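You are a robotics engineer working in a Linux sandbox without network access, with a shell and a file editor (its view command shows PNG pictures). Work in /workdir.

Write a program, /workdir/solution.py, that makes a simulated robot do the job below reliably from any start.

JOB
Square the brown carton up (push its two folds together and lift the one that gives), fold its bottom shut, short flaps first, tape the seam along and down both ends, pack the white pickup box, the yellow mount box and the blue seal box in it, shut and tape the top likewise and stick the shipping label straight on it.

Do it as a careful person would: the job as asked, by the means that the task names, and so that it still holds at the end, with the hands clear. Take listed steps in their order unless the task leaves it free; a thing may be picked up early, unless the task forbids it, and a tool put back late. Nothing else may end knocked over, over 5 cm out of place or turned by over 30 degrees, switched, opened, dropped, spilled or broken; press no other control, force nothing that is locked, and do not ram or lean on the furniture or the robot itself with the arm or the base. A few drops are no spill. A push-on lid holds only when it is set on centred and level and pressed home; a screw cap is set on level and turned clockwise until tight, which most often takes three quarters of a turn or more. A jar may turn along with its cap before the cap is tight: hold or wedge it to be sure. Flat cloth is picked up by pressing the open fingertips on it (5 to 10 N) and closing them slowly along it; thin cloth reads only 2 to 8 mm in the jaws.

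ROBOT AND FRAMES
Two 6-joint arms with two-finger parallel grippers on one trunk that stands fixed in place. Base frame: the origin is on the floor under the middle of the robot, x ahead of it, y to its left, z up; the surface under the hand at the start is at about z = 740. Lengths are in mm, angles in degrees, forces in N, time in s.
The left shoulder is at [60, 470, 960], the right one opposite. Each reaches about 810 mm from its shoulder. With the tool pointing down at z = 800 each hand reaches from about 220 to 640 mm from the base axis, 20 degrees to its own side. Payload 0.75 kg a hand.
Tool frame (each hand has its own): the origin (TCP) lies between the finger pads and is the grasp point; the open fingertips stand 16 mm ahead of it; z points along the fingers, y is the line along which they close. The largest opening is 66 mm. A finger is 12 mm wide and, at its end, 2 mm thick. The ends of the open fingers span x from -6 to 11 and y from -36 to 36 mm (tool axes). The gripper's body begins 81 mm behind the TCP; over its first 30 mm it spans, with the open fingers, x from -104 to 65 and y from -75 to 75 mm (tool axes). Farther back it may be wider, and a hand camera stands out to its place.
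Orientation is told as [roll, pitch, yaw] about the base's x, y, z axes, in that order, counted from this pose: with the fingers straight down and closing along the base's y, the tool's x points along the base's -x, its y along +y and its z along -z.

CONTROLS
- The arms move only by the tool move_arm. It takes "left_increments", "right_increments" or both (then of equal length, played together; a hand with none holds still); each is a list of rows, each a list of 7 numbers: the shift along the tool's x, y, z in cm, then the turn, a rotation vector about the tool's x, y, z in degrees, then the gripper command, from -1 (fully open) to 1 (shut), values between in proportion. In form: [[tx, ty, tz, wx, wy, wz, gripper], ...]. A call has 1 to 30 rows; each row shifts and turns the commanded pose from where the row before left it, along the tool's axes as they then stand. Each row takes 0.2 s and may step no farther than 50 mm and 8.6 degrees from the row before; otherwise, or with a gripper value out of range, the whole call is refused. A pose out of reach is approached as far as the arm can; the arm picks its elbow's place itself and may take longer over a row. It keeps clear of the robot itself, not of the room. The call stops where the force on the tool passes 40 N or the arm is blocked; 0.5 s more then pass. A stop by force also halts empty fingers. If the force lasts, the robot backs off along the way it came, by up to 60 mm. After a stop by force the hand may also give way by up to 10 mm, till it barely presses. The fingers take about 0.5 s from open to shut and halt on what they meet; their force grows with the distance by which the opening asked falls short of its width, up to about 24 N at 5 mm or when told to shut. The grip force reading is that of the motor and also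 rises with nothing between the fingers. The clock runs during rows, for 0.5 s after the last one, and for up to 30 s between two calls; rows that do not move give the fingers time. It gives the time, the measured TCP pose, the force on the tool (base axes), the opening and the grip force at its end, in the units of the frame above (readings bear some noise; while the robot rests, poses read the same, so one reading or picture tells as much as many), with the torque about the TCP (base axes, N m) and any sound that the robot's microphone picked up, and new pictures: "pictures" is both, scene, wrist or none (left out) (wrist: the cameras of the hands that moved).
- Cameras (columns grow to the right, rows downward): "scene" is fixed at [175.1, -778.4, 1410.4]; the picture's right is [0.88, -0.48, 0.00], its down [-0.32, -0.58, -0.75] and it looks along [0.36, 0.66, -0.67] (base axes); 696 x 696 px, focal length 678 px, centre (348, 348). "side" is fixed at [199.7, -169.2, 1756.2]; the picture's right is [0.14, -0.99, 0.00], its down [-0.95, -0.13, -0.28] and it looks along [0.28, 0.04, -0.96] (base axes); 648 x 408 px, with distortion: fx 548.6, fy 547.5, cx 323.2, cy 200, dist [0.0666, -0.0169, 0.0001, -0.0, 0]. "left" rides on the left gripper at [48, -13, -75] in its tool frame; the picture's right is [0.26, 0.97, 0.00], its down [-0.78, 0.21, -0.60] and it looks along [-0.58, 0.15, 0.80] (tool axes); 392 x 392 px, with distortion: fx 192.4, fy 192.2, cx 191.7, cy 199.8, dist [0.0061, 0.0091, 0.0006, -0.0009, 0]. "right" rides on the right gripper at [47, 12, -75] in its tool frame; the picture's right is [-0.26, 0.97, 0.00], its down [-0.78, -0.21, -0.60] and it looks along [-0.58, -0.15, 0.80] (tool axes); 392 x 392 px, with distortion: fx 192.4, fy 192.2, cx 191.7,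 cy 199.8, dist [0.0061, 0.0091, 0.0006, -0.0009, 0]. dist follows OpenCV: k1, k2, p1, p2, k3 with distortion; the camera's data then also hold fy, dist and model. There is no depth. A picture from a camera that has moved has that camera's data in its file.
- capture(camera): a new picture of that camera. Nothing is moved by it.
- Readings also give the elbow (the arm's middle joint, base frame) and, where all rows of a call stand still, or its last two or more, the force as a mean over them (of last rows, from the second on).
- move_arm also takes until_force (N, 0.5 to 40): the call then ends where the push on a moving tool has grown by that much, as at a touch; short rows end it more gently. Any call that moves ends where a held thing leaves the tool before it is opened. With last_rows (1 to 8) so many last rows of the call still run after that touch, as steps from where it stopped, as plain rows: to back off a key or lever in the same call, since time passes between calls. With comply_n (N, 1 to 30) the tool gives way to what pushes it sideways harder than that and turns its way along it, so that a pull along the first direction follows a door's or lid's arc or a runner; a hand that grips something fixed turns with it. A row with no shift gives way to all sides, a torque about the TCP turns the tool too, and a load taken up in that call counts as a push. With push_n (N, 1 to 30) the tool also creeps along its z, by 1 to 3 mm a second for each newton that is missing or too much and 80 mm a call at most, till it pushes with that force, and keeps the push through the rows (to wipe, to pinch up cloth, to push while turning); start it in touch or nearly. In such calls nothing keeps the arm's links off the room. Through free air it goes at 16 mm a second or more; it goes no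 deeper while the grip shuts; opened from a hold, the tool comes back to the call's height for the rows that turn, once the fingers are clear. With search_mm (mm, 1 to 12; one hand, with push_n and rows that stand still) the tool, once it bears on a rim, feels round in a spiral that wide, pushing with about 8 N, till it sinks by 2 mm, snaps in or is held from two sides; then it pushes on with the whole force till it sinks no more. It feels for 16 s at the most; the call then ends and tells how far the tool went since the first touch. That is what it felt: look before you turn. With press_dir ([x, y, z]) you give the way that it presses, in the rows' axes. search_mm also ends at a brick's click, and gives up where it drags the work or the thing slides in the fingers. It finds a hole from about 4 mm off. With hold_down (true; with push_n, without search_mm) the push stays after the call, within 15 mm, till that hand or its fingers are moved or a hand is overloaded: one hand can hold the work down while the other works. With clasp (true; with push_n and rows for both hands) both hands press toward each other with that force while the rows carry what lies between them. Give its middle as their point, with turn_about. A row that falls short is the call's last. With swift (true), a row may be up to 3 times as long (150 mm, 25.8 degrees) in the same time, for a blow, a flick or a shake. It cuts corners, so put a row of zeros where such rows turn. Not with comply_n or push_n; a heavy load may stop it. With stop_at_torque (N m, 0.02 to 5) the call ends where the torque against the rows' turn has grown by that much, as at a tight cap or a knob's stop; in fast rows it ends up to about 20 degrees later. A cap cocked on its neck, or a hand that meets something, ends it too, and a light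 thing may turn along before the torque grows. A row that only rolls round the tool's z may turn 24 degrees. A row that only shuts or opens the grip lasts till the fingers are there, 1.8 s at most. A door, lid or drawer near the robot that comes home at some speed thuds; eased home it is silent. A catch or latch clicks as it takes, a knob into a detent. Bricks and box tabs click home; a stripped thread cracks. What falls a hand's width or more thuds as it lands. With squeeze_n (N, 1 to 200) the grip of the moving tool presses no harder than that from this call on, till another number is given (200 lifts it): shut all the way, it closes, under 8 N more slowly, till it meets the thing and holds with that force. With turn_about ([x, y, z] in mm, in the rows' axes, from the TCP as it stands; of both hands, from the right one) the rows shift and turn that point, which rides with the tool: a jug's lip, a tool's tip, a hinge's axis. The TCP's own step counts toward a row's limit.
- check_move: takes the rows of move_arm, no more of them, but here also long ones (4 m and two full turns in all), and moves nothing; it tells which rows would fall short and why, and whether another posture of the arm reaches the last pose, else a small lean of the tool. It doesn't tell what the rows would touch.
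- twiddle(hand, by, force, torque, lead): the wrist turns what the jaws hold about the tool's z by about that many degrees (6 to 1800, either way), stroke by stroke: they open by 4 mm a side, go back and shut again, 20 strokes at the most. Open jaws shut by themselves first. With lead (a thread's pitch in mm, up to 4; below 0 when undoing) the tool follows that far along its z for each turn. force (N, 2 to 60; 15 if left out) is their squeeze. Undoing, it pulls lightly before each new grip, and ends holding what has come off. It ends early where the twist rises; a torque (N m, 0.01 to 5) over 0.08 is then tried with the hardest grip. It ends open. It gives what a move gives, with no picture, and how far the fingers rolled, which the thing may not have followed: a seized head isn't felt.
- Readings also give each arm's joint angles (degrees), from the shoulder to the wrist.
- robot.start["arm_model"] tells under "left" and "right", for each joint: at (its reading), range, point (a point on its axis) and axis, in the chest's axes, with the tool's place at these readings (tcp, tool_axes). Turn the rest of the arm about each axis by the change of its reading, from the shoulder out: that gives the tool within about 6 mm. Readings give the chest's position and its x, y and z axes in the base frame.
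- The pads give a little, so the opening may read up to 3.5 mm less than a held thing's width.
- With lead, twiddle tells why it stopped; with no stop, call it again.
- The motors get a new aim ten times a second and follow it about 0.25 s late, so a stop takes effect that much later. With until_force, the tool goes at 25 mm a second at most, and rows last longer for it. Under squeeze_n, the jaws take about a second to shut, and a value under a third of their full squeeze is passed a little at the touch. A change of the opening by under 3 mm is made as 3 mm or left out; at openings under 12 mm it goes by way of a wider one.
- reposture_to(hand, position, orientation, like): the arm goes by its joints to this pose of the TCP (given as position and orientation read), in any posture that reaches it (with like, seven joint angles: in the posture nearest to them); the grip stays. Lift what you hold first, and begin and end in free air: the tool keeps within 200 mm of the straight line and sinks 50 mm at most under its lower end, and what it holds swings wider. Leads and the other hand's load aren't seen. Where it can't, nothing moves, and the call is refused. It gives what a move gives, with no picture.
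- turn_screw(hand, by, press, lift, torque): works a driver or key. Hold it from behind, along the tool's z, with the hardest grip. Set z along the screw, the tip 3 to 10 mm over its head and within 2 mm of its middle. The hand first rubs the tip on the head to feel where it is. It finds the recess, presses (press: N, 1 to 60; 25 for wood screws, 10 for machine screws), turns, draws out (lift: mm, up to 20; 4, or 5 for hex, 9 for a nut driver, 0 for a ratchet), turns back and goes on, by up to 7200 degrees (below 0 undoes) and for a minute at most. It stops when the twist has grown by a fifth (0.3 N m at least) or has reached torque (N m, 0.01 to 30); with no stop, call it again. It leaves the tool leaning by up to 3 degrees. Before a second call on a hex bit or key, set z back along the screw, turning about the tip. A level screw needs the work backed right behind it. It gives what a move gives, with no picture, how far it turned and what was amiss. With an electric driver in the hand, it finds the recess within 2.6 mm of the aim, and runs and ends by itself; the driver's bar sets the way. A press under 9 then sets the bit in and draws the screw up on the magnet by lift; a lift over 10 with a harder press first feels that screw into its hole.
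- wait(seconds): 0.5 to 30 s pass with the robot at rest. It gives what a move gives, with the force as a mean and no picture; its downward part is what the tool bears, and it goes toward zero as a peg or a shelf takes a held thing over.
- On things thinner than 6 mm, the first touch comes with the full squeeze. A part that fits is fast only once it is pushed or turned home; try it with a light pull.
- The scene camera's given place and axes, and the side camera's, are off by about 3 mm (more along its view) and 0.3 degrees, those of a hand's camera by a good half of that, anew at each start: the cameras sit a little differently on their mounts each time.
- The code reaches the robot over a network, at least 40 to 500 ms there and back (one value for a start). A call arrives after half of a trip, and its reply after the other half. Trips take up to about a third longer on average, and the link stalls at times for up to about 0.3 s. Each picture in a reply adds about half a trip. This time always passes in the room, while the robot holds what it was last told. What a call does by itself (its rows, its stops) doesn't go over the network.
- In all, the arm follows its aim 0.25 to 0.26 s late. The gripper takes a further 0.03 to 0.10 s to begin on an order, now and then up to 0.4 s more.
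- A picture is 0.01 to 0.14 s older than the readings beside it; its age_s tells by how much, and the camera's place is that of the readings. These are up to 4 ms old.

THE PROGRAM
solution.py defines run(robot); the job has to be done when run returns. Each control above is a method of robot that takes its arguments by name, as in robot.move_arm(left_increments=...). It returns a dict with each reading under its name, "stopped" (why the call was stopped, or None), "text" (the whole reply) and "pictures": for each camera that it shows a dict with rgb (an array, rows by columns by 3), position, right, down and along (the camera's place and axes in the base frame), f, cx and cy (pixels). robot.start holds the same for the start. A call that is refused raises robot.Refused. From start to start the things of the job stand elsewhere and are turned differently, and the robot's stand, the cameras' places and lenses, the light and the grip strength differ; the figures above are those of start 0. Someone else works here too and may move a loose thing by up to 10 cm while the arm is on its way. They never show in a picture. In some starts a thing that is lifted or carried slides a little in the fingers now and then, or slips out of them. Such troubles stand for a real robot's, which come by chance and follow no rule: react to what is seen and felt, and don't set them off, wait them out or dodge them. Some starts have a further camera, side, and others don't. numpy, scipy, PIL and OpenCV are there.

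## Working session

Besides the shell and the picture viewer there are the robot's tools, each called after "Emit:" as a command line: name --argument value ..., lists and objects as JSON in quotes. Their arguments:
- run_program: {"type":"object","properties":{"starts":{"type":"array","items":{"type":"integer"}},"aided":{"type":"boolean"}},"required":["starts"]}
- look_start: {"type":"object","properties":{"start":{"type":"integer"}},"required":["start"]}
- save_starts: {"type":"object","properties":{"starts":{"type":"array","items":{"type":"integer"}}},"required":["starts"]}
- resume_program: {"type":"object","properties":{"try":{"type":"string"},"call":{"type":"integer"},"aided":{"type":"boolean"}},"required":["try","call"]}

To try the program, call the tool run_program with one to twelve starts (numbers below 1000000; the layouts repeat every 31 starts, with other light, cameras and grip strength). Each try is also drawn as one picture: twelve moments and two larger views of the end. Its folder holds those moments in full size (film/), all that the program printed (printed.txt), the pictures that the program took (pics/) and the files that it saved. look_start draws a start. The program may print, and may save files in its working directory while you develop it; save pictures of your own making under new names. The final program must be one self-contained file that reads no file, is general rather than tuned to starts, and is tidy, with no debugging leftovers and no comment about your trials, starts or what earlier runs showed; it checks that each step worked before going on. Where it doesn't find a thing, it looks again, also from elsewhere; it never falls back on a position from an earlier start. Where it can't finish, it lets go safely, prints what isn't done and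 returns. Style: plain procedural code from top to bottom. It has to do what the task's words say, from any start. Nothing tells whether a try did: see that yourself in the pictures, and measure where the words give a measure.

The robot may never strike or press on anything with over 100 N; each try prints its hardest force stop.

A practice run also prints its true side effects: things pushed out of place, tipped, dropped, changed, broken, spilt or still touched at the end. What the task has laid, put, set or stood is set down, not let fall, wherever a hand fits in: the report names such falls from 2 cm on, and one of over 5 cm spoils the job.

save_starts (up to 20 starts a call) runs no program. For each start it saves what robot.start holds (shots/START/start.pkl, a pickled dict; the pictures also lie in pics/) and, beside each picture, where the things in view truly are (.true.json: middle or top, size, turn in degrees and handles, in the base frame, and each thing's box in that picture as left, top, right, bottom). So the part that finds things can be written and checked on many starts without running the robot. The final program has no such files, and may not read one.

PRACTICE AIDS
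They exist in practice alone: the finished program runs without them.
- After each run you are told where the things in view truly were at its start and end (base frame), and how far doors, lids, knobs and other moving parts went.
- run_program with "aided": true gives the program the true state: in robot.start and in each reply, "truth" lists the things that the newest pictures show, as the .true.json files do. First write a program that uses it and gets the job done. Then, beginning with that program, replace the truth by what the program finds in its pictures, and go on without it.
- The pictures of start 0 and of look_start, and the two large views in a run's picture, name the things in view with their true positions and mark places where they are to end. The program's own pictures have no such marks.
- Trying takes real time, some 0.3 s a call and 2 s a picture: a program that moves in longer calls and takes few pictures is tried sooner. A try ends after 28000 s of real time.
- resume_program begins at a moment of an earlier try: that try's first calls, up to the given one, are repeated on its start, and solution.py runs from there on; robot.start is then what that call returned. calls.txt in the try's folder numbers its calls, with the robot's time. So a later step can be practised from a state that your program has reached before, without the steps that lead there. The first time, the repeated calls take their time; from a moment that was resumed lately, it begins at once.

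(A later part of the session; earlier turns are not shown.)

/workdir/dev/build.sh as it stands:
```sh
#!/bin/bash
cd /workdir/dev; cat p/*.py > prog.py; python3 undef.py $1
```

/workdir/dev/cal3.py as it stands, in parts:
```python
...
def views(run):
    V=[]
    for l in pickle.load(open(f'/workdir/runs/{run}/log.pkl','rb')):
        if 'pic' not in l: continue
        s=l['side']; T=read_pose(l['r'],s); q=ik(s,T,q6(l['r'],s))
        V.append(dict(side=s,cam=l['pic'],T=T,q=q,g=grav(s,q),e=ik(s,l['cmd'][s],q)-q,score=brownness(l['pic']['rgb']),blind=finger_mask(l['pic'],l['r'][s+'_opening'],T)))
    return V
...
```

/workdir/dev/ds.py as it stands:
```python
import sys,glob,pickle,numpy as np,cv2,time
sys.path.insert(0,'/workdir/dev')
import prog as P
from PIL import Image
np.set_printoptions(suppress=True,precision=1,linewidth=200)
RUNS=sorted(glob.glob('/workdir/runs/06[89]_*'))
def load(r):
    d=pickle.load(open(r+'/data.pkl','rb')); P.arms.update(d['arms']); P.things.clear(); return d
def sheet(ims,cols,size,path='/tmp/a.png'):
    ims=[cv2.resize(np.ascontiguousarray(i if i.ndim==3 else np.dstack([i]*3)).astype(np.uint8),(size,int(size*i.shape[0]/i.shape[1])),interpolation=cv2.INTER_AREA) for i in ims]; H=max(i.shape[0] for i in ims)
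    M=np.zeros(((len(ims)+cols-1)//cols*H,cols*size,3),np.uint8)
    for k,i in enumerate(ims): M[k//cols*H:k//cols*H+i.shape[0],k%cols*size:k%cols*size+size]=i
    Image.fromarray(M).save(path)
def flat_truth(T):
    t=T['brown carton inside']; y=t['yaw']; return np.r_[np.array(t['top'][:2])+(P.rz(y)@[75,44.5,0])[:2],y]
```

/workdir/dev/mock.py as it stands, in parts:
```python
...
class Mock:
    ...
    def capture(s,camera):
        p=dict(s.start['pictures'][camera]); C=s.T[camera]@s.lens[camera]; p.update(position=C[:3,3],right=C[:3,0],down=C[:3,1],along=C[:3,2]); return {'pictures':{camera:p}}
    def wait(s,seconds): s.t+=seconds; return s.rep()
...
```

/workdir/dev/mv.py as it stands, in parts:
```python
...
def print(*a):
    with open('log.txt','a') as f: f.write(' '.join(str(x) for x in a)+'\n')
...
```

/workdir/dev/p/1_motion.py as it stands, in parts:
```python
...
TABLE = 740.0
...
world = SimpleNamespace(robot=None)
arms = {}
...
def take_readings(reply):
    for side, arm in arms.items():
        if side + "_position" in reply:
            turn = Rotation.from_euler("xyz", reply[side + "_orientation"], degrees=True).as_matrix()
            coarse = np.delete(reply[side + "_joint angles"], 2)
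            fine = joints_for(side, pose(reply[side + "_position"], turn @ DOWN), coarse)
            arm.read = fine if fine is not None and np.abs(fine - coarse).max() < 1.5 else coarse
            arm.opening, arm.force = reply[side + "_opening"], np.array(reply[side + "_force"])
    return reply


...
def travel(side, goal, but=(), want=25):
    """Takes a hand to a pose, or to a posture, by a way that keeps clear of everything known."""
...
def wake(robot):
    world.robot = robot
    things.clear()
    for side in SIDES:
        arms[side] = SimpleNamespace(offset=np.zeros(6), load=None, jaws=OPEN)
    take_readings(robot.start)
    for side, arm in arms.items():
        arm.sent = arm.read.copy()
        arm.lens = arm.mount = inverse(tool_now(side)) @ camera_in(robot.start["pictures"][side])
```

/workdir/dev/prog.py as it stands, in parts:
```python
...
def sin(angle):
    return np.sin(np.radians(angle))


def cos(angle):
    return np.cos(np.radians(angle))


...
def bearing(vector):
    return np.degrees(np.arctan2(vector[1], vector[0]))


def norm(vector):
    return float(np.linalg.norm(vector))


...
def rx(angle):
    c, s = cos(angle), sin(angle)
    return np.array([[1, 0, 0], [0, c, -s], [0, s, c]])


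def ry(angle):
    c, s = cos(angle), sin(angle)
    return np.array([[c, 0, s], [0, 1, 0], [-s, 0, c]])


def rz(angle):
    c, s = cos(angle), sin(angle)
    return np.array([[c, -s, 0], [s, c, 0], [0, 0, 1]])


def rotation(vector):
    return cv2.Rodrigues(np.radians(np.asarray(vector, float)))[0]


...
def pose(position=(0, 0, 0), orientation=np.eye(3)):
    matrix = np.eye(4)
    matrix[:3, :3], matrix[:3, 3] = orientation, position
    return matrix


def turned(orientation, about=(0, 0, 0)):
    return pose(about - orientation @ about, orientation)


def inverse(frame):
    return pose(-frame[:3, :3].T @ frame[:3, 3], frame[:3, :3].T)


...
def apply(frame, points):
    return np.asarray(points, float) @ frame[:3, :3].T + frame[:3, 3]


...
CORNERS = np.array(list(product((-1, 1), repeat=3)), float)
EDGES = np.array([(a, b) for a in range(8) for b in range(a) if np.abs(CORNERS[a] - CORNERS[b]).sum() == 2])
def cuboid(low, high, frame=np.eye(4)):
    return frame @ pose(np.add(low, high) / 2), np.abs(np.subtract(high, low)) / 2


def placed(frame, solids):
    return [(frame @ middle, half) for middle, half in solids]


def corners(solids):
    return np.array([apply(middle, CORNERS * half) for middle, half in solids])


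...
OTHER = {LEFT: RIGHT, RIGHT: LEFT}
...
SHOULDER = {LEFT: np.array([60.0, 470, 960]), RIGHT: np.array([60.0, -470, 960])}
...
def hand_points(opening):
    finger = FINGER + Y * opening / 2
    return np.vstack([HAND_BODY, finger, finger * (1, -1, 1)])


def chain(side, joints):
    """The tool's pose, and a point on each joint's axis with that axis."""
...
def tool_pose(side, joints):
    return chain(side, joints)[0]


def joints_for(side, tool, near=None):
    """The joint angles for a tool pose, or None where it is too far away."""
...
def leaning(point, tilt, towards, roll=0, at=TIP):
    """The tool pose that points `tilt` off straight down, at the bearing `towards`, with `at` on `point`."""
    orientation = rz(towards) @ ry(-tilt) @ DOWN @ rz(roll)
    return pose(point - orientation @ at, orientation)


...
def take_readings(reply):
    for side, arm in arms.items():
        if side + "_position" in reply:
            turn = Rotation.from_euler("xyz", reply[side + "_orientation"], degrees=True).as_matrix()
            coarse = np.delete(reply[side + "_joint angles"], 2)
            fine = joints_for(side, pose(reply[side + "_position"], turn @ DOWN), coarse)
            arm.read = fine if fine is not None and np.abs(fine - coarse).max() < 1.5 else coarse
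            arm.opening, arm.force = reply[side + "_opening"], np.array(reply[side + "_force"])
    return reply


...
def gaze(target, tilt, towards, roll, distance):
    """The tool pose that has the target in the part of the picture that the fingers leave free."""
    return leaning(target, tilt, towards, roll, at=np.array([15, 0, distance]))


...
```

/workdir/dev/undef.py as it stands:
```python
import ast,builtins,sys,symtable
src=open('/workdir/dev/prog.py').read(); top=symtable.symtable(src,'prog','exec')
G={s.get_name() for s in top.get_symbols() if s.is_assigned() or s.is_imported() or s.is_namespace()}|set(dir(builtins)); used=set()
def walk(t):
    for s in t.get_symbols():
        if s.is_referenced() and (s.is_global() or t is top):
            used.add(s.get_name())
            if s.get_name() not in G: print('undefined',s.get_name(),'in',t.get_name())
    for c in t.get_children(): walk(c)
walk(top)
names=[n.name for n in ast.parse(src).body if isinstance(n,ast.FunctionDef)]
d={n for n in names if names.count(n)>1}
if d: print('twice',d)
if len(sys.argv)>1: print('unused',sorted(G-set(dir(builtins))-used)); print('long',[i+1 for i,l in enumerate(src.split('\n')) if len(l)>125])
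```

View /tmp/a.png

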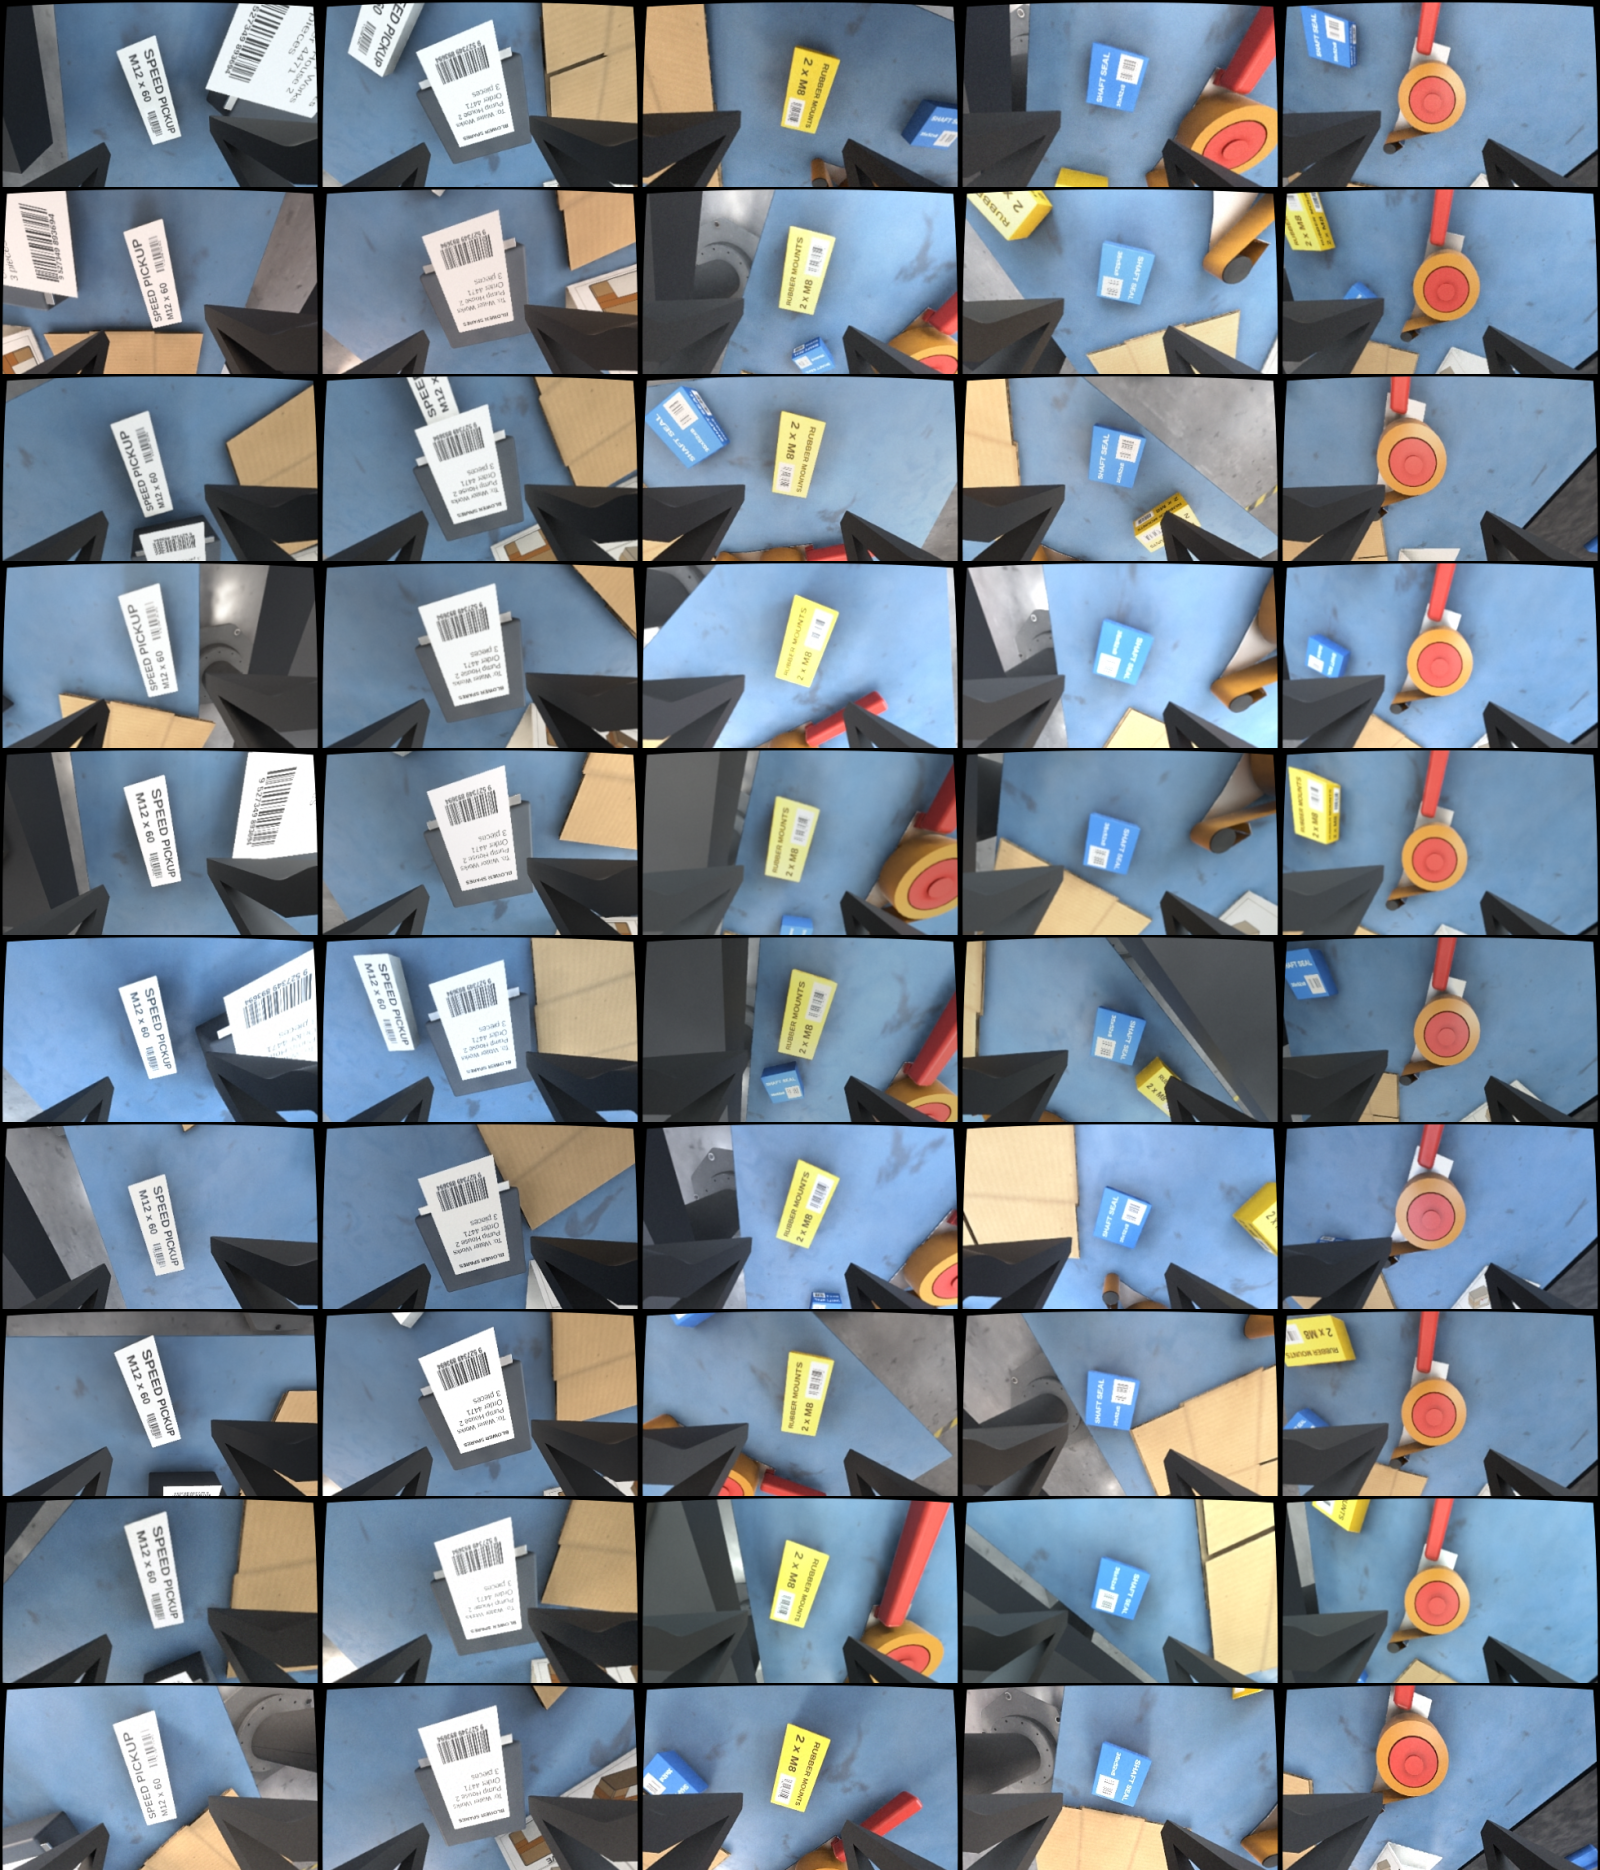

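```bash
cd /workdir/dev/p
cat > 15_shapes.py <<'E'

# ---------------------------------------------------------------- the things' shapes

# The carton's own frame: x along the front wall, y towards the top flaps, z towards the back wall.
LONG, SHORT, FLAP, CARD = 220.0, 150.0, 75.0, 3.5
HINGE = {"front": 50.5, "right": 47.0, "back": 50.5, "left": 47.0}  # of a wall's flaps, from the wall's middle
BOTTOM, TOP = -1, 1
FLAT = 2.0


def carton_shape(skew=90.0, flaps=None):
    """Walls and flaps; skew is the angle between the walls and flaps gives the angle of each (wall, end) that is bent."""
    across = SHORT * np.array([cos(skew), 0, sin(skew)])
    corner = -(across + LONG * X) / 2
    walls = {"front": (pose(corner), LONG), "right": (pose(corner + LONG * X, ry(-skew)), SHORT),
             "back": (pose(-corner, ry(180)), LONG), "left": (pose(corner + across, ry(180 - skew)), SHORT)}
    solids = []
    for name, (frame, length) in walls.items():
        solids.append(cuboid((0, -HINGE[name], -CARD), (length, HINGE[name], 0), frame))
        for end in (BOTTOM, TOP):
            hinge = pose(end * HINGE[name] * Y, rx(end * (flaps or {}).get((name, end), 0)))
            solids.append(cuboid((3, 0, -CARD), (length - 3, end * FLAP, 0), frame @ hinge))
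    return solids


def disc(centre, radius, low, high, slices=8):
    half = radius * np.array([cos(90 / slices), sin(90 / slices)])
    return [cuboid((*-half, low), (*half, high), pose((*centre, 0), rz(180 * k / slices))) for k in range(slices)]


def standing(size):
    return [cuboid((-size[0] / 2, -size[1] / 2, 0), (size[0] / 2, size[1] / 2, size[2]))]


def on_table(x, y, yaw):
    return pose((x, y, TABLE), rz(yaw))


def place_of(frame):
    return np.array([*frame[:2, 3], bearing(frame[:2, 0])])


# All other things have their frame on the table, under their middle.
CARTON, GUN, FEEDER, LEAFLET = "brown carton", "tape gun", "label feeder", "leaflet"
BOXES = {"white box": (110, 40, 34), "yellow box": (85, 46, 40), "blue box": (56, 56, 30)}
FLAT_SHAPE = placed(pose((CARD + SHORT * sin(FLAT) / 2) * Z), carton_shape(FLAT))

E
cat > 2_vision.py <<'E'

# ---------------------------------------------------------------- seeing

FINGER_SHADE = [np.array([(x, y, z) for z, xs, ys in part for x in xs for y in ys], float) for part in (
    ((17, (-7, 11), (-1, 4)), (-20, (-21, 20), (-1, 20)), (-50, (-34, 31), (-1, 28)), (-62, (-30, 30), (-1, 28))),)][0]


def camera_in(picture):
    return pose(picture["position"], np.column_stack([picture[axis] for axis in ("right", "down", "along")]))


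def camera_of(view):
    return tool_pose(view.side, view.read + arms[view.side].offset) @ arms[view.side].mount


def project(view, camera, points):
    """Column and row of the points in the view's picture, and their depth."""
    local = (points - camera[:3, 3]) @ camera[:3, :3]
    return local[..., :2] / np.maximum(local[..., 2:], 1) * view.focal + view.centre, local[..., 2]


def paint(view, camera, bodies, scale=1):
    """Where the view shows the convex bodies, each given by its corners."""
    image = np.zeros(np.multiply(view.rgb.shape[:2], scale), np.uint8)
    for body in bodies:
        pixels, depth = project(view, camera, body)
        if (depth > 6).sum() > 2:
            pixels = np.clip((pixels[depth > 6] + 0.5) * scale - 0.5, -3000, 3000)
            cv2.fillConvexPoly(image, cv2.convexHull(np.round(pixels * 8).astype(np.int32)), 1, shift=3)
    return image


def sample(image, pixels, order=1, outside=0):
    return map_coordinates(image, np.moveaxis(pixels, -1, 0)[::-1], order=order, cval=outside)


def snapshot(side):
    picture = world.robot.capture(camera=side)["pictures"][side]
    arm, other = arms[side], OTHER[side]
    read = joints_for(side, camera_in(picture) @ inverse(arm.lens), arm.read)
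    view = SimpleNamespace(side=side, read=arm.read.copy() if read is None else read,
                           focal=np.array([picture["f"], picture.get("fy", picture["f"])]),
                           centre=np.array([picture["cx"], picture["cy"]]) - 0.5)
    matrix = np.vstack([np.column_stack([np.diag(view.focal), view.centre]), Z])
    view.rgb = cv2.undistort(np.ascontiguousarray(picture["rgb"]), matrix, np.asarray(picture.get("dist", np.zeros(5)), float))
    view.opening, view.other = arm.opening, (arms[other].read.copy(), arms[other].opening)
    return develop(view)


def develop(view):
    """Marks what the robot hides in the view, and gives its colours relative to the table's."""
    other = OTHER[view.side]
    tool, points, _ = chain(other, view.other[0] + arms[other].offset)
    limbs = [np.vstack([a + 26 * CORNERS, b + 26 * CORNERS]) for link in ((2, 3), (1, 2))
             for a, b in zip(*(lambda p: (p, p[1:]))(np.linspace(*points[list(link)], 5)))]
    hidden = paint(view, camera_of(view), [apply(tool, hand_points(view.other[1])), *limbs])
    finger = FINGER_SHADE + Y * view.opening / 2
    hidden |= paint(view, arms[view.side].lens, [finger, finger * (1, -1, 1)])
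    view.hidden = cv2.dilate(hidden | (view.rgb.max(2) == 0).astype(np.uint8), np.ones((9, 9), np.uint8))
    view.hidden[:3] = view.hidden[-3:] = view.hidden[:, :3] = view.hidden[:, -3:] = 1
    view.colour = gaussian_filter(view.rgb.astype(np.float32), (0.6, 0.6, 0))
    return view


def brown(view):
    red, green, blue = np.moveaxis(view.colour, 2, 0)
    return (red - blue) / (red + green + blue + 150) / 0.12


def gaze(target, tilt, towards, roll, distance):
    """The tool pose that has the target in the part of the picture that the fingers leave free."""
    return leaning(target, tilt, towards, roll, at=np.array([15, 0, distance]))


def view_from(side, goal):
    travel(side, goal)
    take_readings(world.robot.wait(seconds=0.5))
    return snapshot(side)


def outline(view, camera, boxes, spacing=5):
    """Points on the outline that the boxes have in the view, as weights on their corners, and the outward normals."""
    first, second = ((np.arange(len(boxes))[:, None] * 8 + end).ravel() for end in EDGES.T)
    ends = boxes.reshape(-1, 3)
    counts = (np.linalg.norm(ends[first] - ends[second], axis=1) / spacing).astype(int)
    share = np.concatenate([(np.arange(count) + 0.5) / max(count, 1) for count in counts])[:, None]
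    first, second = np.repeat(first, counts), np.repeat(second, counts)
    points = ends[first] * (1 - share) + ends[second] * share
    pixels, depth = project(view, camera, points)
    along = project(view, camera, points + (ends[second] - ends[first]) * 0.01)[0] - pixels
    normals = along[:, ::-1] * (1, -1) / (np.linalg.norm(along, axis=1, keepdims=True) + 1e-9)
    filled = paint(view, camera, boxes, 2)
    ahead, behind = (sum(sample(filled, (pixels + way * step * normals) * 2 + 0.5, 0, 1) for step in (0.9, 4)) > 0 for way in (1, -1))
    keep = (ahead != behind) & (depth > 20) & (sample(view.hidden, pixels, 0, 1) == 0)
    return (first[keep], second[keep], share[keep]), (normals * np.where(ahead, -1, 1)[:, None])[keep]


def spots_on(boxes, weights):
    first, second, share = weights
    ends = boxes.reshape(-1, 3)
    return ends[first] * (1 - share) + ends[second] * share


def edges_near(view, score, pixels, normals, reach):
    """The place along each normal where the score falls most steeply, and whether there is such an edge."""
    steps = np.arange(-reach - 1.5, reach + 1.51, 0.5)
    lines = pixels[:, None] + steps[:, None] * normals[:, None]
    fall = gaussian_filter(-2 * np.gradient(sample(score, lines), axis=1), (0, 1)) * (sample(view.hidden, lines, 0, 1) == 0)
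    peak = np.zeros(fall.shape, bool)
    peak[:, 2:-2] = (fall[:, 2:-2] >= fall[:, 1:-3]) & (fall[:, 2:-2] > fall[:, 3:-1]) & (fall[:, 3:-1] != 0) & (fall[:, 1:-3] != 0)
    best = np.clip((fall * peak * (1 - 0.3 * np.abs(steps) / reach)).argmax(1), 1, len(steps) - 2)
    before, at, after = (fall[np.arange(len(best)), best + k] for k in (-1, 0, 1))
    offset = steps[best] + 0.25 * (before - after) / np.minimum(before - 2 * at + after, -1e-6)
    return pixels + offset[:, None] * normals, peak[np.arange(len(best)), best] & (at > 0.15)


def fit(views, tint, scene, guess, spread, reaches=(14, 8, 4, 2.5)):
    """Fits the outline of a model to the edges of a tint in the views.

    scene(values) gives the cameras and the corners of the model's solids. The result is the fitted values,
    the share of the outline that lies on an edge, and the number of outline points that were in sight.
    """
    scores = [tint(view) for view in views]
    values = guess = np.array(guess, float)

    def misses(trial):
        cameras, boxes = scene(trial)
        return np.concatenate([((project(view, camera, spots_on(boxes, weights))[0] - edge) * normals).sum(1)[found]
                               for view, camera, (weights, normals, edge, found) in zip(views, cameras, matches)]
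                              + [2 * (trial - guess) / spread])

    for reach in reaches:
        cameras, boxes = scene(values)
        matches = []
        for view, camera, score in zip(views, cameras, scores):
            weights, normals = outline(view, camera, boxes)
            pixels = project(view, camera, spots_on(boxes, weights))[0]
            matches.append((weights, normals, *edges_near(view, score, pixels, normals, reach)))
        values = least_squares(misses, values, loss="cauchy", f_scale=max(0.7, reach / 4), x_scale=spread, max_nfev=8).x
    in_sight = sum(len(normals) for _, normals, _, _ in matches)
    return values, (np.abs(misses(values)[:-len(values)]) < 1.3).sum() / max(in_sight, 1), in_sight


def fit_shape(views, tint, shape, guess, spread, **options):
    """As fit, for a shape(values) that gives solids in the base frame."""
    cameras = [camera_of(view) for view in views]
    return fit(views, tint, lambda values: (cameras, corners(shape(values))), guess, spread, **options)


def from_above(views, score, height, area, cell):
    """The mean score that the views give to each cell of a level plane; area is its least and greatest x and y."""
    xs, ys = (np.arange(low, high, cell) for low, high in np.transpose(area))
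    points = np.dstack([*np.meshgrid(xs, ys, indexing="ij"), np.full((len(xs), len(ys)), height)])
    total, weight = np.zeros((2, len(xs), len(ys)))
    for view in views:
        camera = camera_of(view)
        pixels, depth = project(view, camera, points)
        steep = ((camera[2, 3] - height) / np.linalg.norm(points - camera[:3, 3], axis=2)) ** 3
        seen = steep * (depth > 20) * (sample(view.hidden, pixels, 0, 1) == 0)
        total += seen * sample(score(view), pixels)
        weight += seen
    return total / (weight + 0.05), points


def best_place(evidence, points, stencil, radius, yaws):
    """The x, y and yaw at which a stencil agrees best with a map of evidence, and how well."""
    cell = points[1, 0, 0] - points[0, 0, 0]
    ticks = np.arange(-int(radius / cell), int(radius / cell) + 1) * cell
    grid = np.dstack(np.meshgrid(ticks, ticks, indexing="ij"))
    found = []
    for yaw in yaws:
        inside, around = stencil(*np.moveaxis(grid @ rz(yaw)[:2, :2], 2, 0))
        kernel = inside / inside.sum() - around / around.sum()
        agreement = cv2.filter2D(evidence.astype(np.float32), -1, kernel.astype(np.float32), borderType=cv2.BORDER_CONSTANT)
        cell_of_best = np.unravel_index(agreement.argmax(), agreement.shape)
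        found.append((agreement[cell_of_best], (*points[cell_of_best][:2], yaw)))
    merit, place = max(found)
    return np.array(place), merit


def oblong(length, width, rim):
    def stencil(x, y):
        out = np.maximum(np.abs(x) - length / 2, np.abs(y) - width / 2)
        return out < 0, (out >= 0) & (out < rim)
    return stencil

E
cat >> 3_survey.py <<'E'

WORKSPACE = (130, -720), (800, 640)


def calibrate(views, place):
    """Finds the offsets of the joints' readings and of the cameras' mounts from the flat carton's outline."""
    boxes = corners(FLAT_SHAPE)

    def scene(values):
        for side, own in zip(SIDES, values[3:].reshape(2, 12)):
            arms[side].offset, arms[side].mount = own[:6], arms[side].lens @ pose(own[6:9], rotation(own[9:]))
        return [camera_of(view) for view in views], apply(on_table(*values[:3]), boxes)

    spread = np.array([25, 25, 6] + 2 * ([4] * 6 + [1.5] * 3 + [0.2] * 3))
    values, support, _ = fit(views, brown, scene, [*place] + [0] * 24, spread, reaches=(30, 20, 12, 6, 3, 2.5))
    scene(values)
    return values[:3], support


def spot_flat_carton(views):
    evidence, points = from_above(views, lambda view: np.clip(2 * brown(view) - 0.5, 0, 1), TABLE + 8, WORKSPACE, 8)
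    return best_place(evidence, points, oblong(LONG + SHORT, 2 * (HINGE["front"] + FLAP), 40), 290, range(-180, 0, 4))

E
cd ..; mv p/15_shapes.py p/1a_shapes.py; mv p/1_motion.py p/1_0motion.py; ls p; ./build.sh; cat > t_cal.py <<'E'
from ds import *
out={}
for r in RUNS:
    d=load(r); t=time.time(); V=[P.develop(v) for v in d['views'] if v.tag in('survey','cal')]; tr=flat_truth(d['truth'])
    p,m=P.spot_flat_carton(V[:8]); t1=time.time(); q,s=P.calibrate(V,p)
    print(r[-7:],'coarse',p-tr,'%.2f'%m,'fine',q-tr,'%.2f'%s,P.arms['left'].offset,P.arms['right'].offset,'%.1f %.1f'%(t1-t,time.time()-t1))
    out[r]=({k:(a.offset,a.mount) for k,a in P.arms.items()},q)
pickle.dump(out,open('/workdir/dev/cal.pkl','wb'))
E
python3 t_cal.py
```

```text
0_geometry.py
1_0motion.py
1a_shapes.py
2_vision.py
3_survey.py
start21 coarse [ -3.8 -13.2   3. ] 0.84 fine [ 6.3  0.7 -0. ] 0.94 [ 1.   0.7 -0.5 -2.3 -2.8 -0.1] [-0.2 -0.  -0.1  0.8 -1.8  2.9] 0.3 2.6
_start9 coarse [-11.1   4.4   0. ] 0.60 fine [-1.  -1.3  0.6] 0.97 [-0.7 -0.1 -0.2  2.7  1.3 -5.9] [ 1.1  0.6 -0.4 -2.3 -0.8  2.1] 0.3 2.4
_start0 coarse [ 17.6 -10.1  -1. ] 0.77 fine [-7.  -2.  -0.9] 0.95 [ 1.6  0.7 -0.4 -3.7  0.4 -0.2] [-1.4  0.2  0.1  3.4  1.2 -0.6] 0.3 2.4
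start12 coarse [5.8 0.2 0. ] 0.77 fine [-0.9 -0.2  0.1] 0.95 [-0.5  0.3 -0.3  1.6  0.3  0.9] [-0.2 -0.4  0.7  0.8 -0.8 -1.9] 0.3 2.5
start15 coarse [-13.8  13.6  -1. ] 0.76 fine [-3.7 -0.1 -0.1] 0.76 [ 0.6  0.1 -0.3 -1.6  1.2  1.2] [ 0.8  0.3  0.2 -2.  -0.1 -0.3] 0.3 2.5
start20 coarse [ 7.6 12.8 -2. ] 0.55 fine [-3.4 -1.6 -0.3] 0.93 [-0.8 -0.2  0.2  3.6 -0.5 -4.6] [-0.2  0.8 -0.4  0.1  1.  -0.4] 0.3 2.5
start25 coarse [ 27.5 -26.6  -5. ] 0.73 fine [-8.5 -1.9 -0.7] 0.89 [-0.2 -0.1  0.7  2.  -0.6  2.9] [-2.   0.4  0.2  4.6  1.9 -2.8] 0.3 2.6
start30 coarse [-1.5 -8.   2. ] 0.82 fine [ 1.1  0.7 -0.1] 0.97 [ 1.   0.8 -0.5 -2.9 -1.2 -3.9] [-0.   0.4  0.   0.5 -0.9  3.1] 0.3 2.4
_start4 coarse [-14.2  18.2  -4. ] 0.73 fine [-4.4 -3.2 -0.3] 0.96 [ 0.8  0.8 -0.8 -0.7  0.1  1.9] [ 1.3  0.6 -0.4 -3.5  1.1  2.9] 0.3 2.5
_start8 coarse [10.2 -2.9  0. ] 0.73 fine [-4.8 -2.1 -0.6] 0.97 [0.1 0.1 0.  0.6 1.1 2. ] [-0.6  0.3  0.1  1.4  0.6 -1.3] 0.3 2.0
```

```bash
cd /workdir/dev; cat > t_model.py <<'E'
from ds import *
from scipy.optimize import least_squares
np.set_printoptions(precision=2)
cal=pickle.load(open('cal.pkl','rb')); boxes=P.corners(P.FLAT_SHAPE)
def grav(side,q):
    T,p,a=P.chain(side,q)
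    ms=[(0.8,(p[1]+p[2])/2,1),(0.35,p[2]*0.6+p[3]*0.4,2),(0.4,p[2]*0.2+p[3]*0.8,3),(0.2,p[3]+T[:3,2]*40,4),(0.7,T[:3,3]+T[:3,:3]@[-15,0,-90],5)]
    return np.array([sum(np.cross((c-p[i])/1000,[0,0,-9.81*m])@a[i] for m,c,k in ms if k>=i) for i in range(6)])
DATA=[]
for r in RUNS:
    d=load(r); V=[P.develop(v) for v in d['views'] if v.tag in('survey','cal')]; tr=flat_truth(d['truth'])
    for k,(o,m) in cal[r][0].items(): P.arms[k].offset,P.arms[k].mount=o,m
    obs=[]
    for v in V:
        B=P.apply(P.on_table(*cal[r][1]),boxes); C=P.camera_of(v); w,n=P.outline(v,C,B); px=P.project(v,C,P.spots_on(B,w))[0]; e,ok=P.edges_near(v,P.brown(v),px,n,3)
        i=[k for k,l in enumerate(d['log']) if l[0]==v.call][0]
        prev=[np.delete(l[2][v.side+'_joint angles'],2) for l in d['log'][:i] if v.side+'_joint angles' in l[2]]
        if ok.sum()>20: obs.append((v.side,v.read,grav(v.side,v.read),P.spots_on(boxes,w)[ok][::2],n[ok][::2],e[ok][::2],P.SimpleNamespace(focal=v.focal,centre=v.centre),P.arms[v.side].lens))
    DATA.append((r,tr,obs))
pickle.dump(DATA,open('/tmp/obs.pkl','wb'))
E
python3 t_model.py; cat > t_model2.py <<'E'
from ds import *
from scipy.optimize import least_squares
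np.set_printoptions(precision=2)
DATA=pickle.load(open('/tmp/obs.pkl','rb'))
def solve(tr,obs,mode,free):
    def f(x):
        C=P.on_table(*(tr+x[:3])); out=[]
        for s,q,g,pts,n,e,v,lens in obs:
            a=x[3:].reshape(2,-1)[int(s=='right')]; dq=a[:6].copy()
            if 'c' in mode: dq+=a[12:18]*g
            if 'p' in mode: dq+=a[18:24]*np.tanh(g/0.03)*[0,0,0,1,1,1]
            if 'g' in mode: dq+=a[30:36]*(q-[30,10,80,0,70,0])/60
            T=P.tool_pose(s,q+dq)
            if 'b' in mode: T=P.pose(a[24:27])@P.turned(P.rotation(a[27:30]*[1,1,0]),P.SHOULDER[s])@T
            out.append(((P.project(v,T@lens@P.pose(a[6:9],P.rotation(a[9:12])),P.apply(C,pts))[0]-e)*n).sum(1))
        return np.concatenate(out+[x/sd*1.])
    sd=np.r_[[25,25,6] if free else [.3,.3,.3],([4]*6+[1.5]*3+[.2]*3+[1]*6+[1]*6+[4]*3+[.6]*3+[1]*6)*2]
    use=np.r_[[1]*3,([1]*12+['c' in mode]*6+['p' in mode]*6+['b' in mode]*6+['g' in mode]*6)*2]>0
    def full(y): x=np.zeros(len(sd)); x[use]=y; return x
    s=least_squares(lambda y:f(full(y)),np.zeros(use.sum()),loss='soft_l1',f_scale=.5,x_scale=sd[use],max_nfev=10); x=full(s.x); e=np.abs(s.fun[:-len(sd)])
    return x,np.sqrt(np.mean(np.minimum(e,2)**2))
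if __name__=='__main__':
  for mode in sys.argv[1:]:
    R=[solve(tr,obs,mode,True) for r,tr,obs in DATA]; Xs=np.array([x for x,_ in R]); A=Xs[:,3:].reshape(-1,36)
    print(mode,'rms',np.array([e for _,e in R]),'carton err rms',np.sqrt((Xs[:,:3]**2).mean(0)))
    for c,k in (('c',12),('p',18),('b',24),('g',30),('m',6)):
        if c in mode: print('   ',c,'mean',A[:,k:k+6].mean(0),'sd',A[:,k:k+6].std(0))
E
timeout 550 python3 t_model2.py m mc mp mb mg mcpb
```

```text
m rms [0.69 0.76 0.9  0.57 0.78 0.9  0.77 0.69 0.76 0.56] carton err rms [4.63 1.94 0.58]
    m mean [-0.05 -0.13  0.39  0.02 -0.02 -0.01] sd [0.66 0.62 0.89 0.06 0.06 0.04]
mc rms [0.82 0.56 0.95 0.57 0.55 0.96 0.96 0.9  0.72 0.71] carton err rms [3.85 2.11 0.62]
    c mean [ 0.    0.03 -0.04 -0.06  0.03  0.03] sd [0.   0.06 0.28 0.12 0.41 0.1 ]
    m mean [ 0.13 -0.07  0.14  0.03 -0.01 -0.01] sd [0.69 0.98 0.66 0.07 0.06 0.05]
mp rms [0.66 0.75 0.9  0.56 0.64 0.77 0.69 0.81 0.81 0.54] carton err rms [4.42 1.8  0.58]
    p mean [ 0.    0.    0.    0.   -0.03  0.03] sd [0.   0.   0.   0.1  0.15 0.09]
    m mean [-0.07 -0.15  0.29  0.02 -0.02 -0.01] sd [0.7  0.61 0.81 0.07 0.07 0.04]
mb rms [0.64 0.75 0.93 0.54 0.72 0.9  0.75 0.89 0.77 0.54] carton err rms [4.54 1.92 0.63]
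    b mean [ 0.03 -0.   -0.24  0.02 -0.03  0.  ] sd [0.13 1.15 0.75 0.12 0.1  0.  ]
    m mean [-0.06 -0.08  0.3   0.01 -0.01 -0.01] sd [0.59 0.63 0.77 0.06 0.06 0.03]
mg rms [0.74 0.89 0.93 0.49 0.56 0.82 0.59 0.68 0.74 0.5 ] carton err rms [3.91 1.57 0.58]
    g mean [-0.09 -0.05 -0.11  0.05 -0.02 -0.  ] sd [0.15 0.18 0.17 0.16 0.15 0.05]
    m mean [-0.05  0.    0.08  0.01 -0.01 -0.01] sd [0.6  0.41 0.3  0.05 0.06 0.04]
mcpb rms [1.02 0.67 0.89 0.44 0.5  0.87 0.99 0.88 0.81 0.62] carton err rms [3.62 1.98 0.59]
    c mean [-0.    0.05  0.05  0.03  0.1  -0.  ] sd [0.   0.06 0.19 0.14 0.3  0.01]
    p mean [-0.   -0.   -0.    0.01 -0.03  0.02] sd [0.   0.   0.   0.08 0.1  0.04]
    b mean [ 0.03  0.01 -0.75 -0.02 -0.09 -0.  ] sd [0.11 0.82 1.49 0.28 0.24 0.  ]
    m mean [ 0.23  0.03  0.13  0.02 -0.03 -0.02] sd [0.76 0.58 0.39 0.06 0.08 0.06]
```

```bash
cd /workdir/dev; python3 - <<'E'
s=open('t_model2.py').read()
s=s.replace("""    s=least_squares(lambda y:f(full(y)),np.zeros(use.sum()),loss='soft_l1',f_scale=.5,x_scale=sd[use],max_nfev=10); x=full(s.x); e=np.abs(s.fun[:-len(sd)])
""","""    y=np.zeros(use.sum()); g=lambda y:f(full(y))
    for it in range(4):
        r=g(y); J=np.array([(g(y+h)-r)/h.sum() for h in np.diag(sd[use]*1e-3)]).T; d=np.zeros(len(y))
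        if 'e' in mode: J=np.c_[J,np.r_[np.ones(len(r)-len(sd)),np.zeros(len(sd))]]; d=np.zeros(len(y)+1)
        for k in range(6):
            w=1/(1+((r+J@d)/(.7 if it or k>2 else 5))**2); w[-len(sd):]=1; d=-np.linalg.solve(J.T@(J*w[:,None]),J.T@(w*r))
        y=y+d[:len(y)]
    x=full(y); e=np.abs((r+J@d)[:-len(sd)]); EB.append(d[-1])
""").replace("DATA=pickle","EB=[]\nDATA=pickle").replace("    for c,k in","    if 'e' in mode: print('   edge',np.array(EB[-10:]))\n    print('   dx',Xs[:,0])\n    for c,k in")
open('t_model2.py','w').write(s)
E
OMP_NUM_THREADS=1 timeout 550 python3 t_model2.py m me mec mep meb meg mecpb
```

```text
m rms [0.59 0.54 0.56 0.56 0.62 0.59 0.67 0.46 0.55 0.51] carton err rms [4.75 1.7  0.5 ]
   dx [ 5.62 -1.44 -6.79 -0.93 -3.58 -3.37 -8.62  0.98 -4.51 -5.04]
    m mean [-0.14 -0.41  0.75  0.02 -0.03 -0.02] sd [1.53 1.59 2.41 0.11 0.13 0.11]
me rms [0.47 0.44 0.5  0.47 0.58 0.5  0.65 0.4  0.44 0.45] carton err rms [4.04 1.41 0.47]
   edge [1.01 0.87 0.65 0.6  0.69 0.78 0.44 0.67 1.03 0.59]
   dx [ 7.31  0.95 -4.44  0.59 -2.78 -1.06 -7.28  3.61 -1.77 -3.28]
    m mean [-0.3  -0.5  -0.19 -0.09  0.    0.01] sd [1.39 1.52 2.54 0.13 0.13 0.11]
mec rms [0.43 0.43 0.43 0.43 0.51 0.47 0.45 0.37 0.4  0.42] carton err rms [4.47 1.35 0.46]
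   edge [1.2  0.92 0.7  0.8  0.84 0.76 0.39 0.84 1.17 0.66]
   dx [ 9.    1.58 -3.84  0.56 -2.47 -2.08 -7.07  5.54 -0.38 -3.18]
    c mean [ 0.    0.01  0.08 -0.15 -0.27  0.17] sd [0.   0.05 0.26 0.31 0.62 0.34]
    m mean [-0.22 -0.23 -0.59 -0.08 -0.01 -0.  ] sd [1.38 1.33 2.09 0.13 0.13 0.11]
mep rms [0.44 0.43 0.47 0.45 0.54 0.49 0.6  0.39 0.42 0.44] carton err rms [3.98 1.51 0.46]
   edge [1.14 0.9  0.72 0.68 0.95 0.72 0.64 0.72 1.02 0.58]
   dx [ 7.59  0.86 -4.02  1.21 -2.65 -1.33 -6.62  3.68 -0.65 -3.94]
    p mean [ 0.    0.    0.   -0.01 -0.04 -0.  ] sd [0.   0.   0.   0.05 0.15 0.09]
    m mean [-0.25 -0.31 -0.57 -0.09 -0.01 -0.  ] sd [1.32 1.48 2.25 0.13 0.12 0.1 ]
meb rms [0.43 0.39 0.42 0.39 0.45 0.4  0.48 0.36 0.41 0.41] carton err rms [3.53 1.45 0.41]
   edge [0.96 0.91 0.83 0.99 0.75 0.97 1.02 0.63 0.86 0.79]
   dx [ 8.93  1.11 -3.23  1.74 -0.04 -1.02 -3.73  2.74 -1.34 -2.39]
    b mean [-0.01  0.01 -0.94 -0.01 -0.3   0.  ] sd [0.11 2.81 1.72 0.44 0.32 0.  ]
    m mean [-0.22 -0.72  0.1  -0.08 -0.01 -0.  ] sd [1.24 1.5  1.99 0.11 0.09 0.07]
meg rms [0.42 0.43 0.44 0.43 0.49 0.46 0.49 0.37 0.41 0.41] carton err rms [4.23 1.57 0.49]
   edge [1.27 1.02 0.79 0.8  0.34 0.68 0.34 0.93 1.27 0.69]
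   dx [ 7.61  0.89 -2.94 -0.37 -0.57 -2.05 -7.35  6.13  0.16 -3.93]
    g mean [0.08 0.17 0.11 0.07 0.02 0.01] sd [0.28 0.53 0.4  0.21 0.29 0.03]
    m mean [-0.2  -0.35 -0.28 -0.07 -0.01 -0.  ] sd [1.32 1.47 1.82 0.11 0.13 0.11]
mecpb rms [0.39 0.37 0.4  0.37 0.44 0.38 0.39 0.34 0.37 0.39] carton err rms [3.98 1.61 0.42]
   edge [1.05 0.97 0.9  1.03 0.72 1.02 0.63 0.7  1.04 0.69]
   dx [ 9.32  1.38 -3.01  2.35  0.04  0.72 -5.55  3.88  0.37 -2.88]
    c mean [ 0.   -0.    0.04 -0.18 -0.35 -0.03] sd [0.   0.05 0.22 0.25 0.41 0.08]
    p mean [ 0.    0.    0.    0.02 -0.01 -0.03] sd [0.   0.   0.   0.07 0.15 0.07]
    b mean [-0.01  0.01 -1.76  0.06 -0.17  0.  ] sd [0.12 2.36 1.8  0.36 0.36 0.  ]
    m mean [-0.14 -0.35 -0.49 -0.09 -0.02 -0.01] sd [1.18 1.33 1.28 0.13 0.1  0.08]
```

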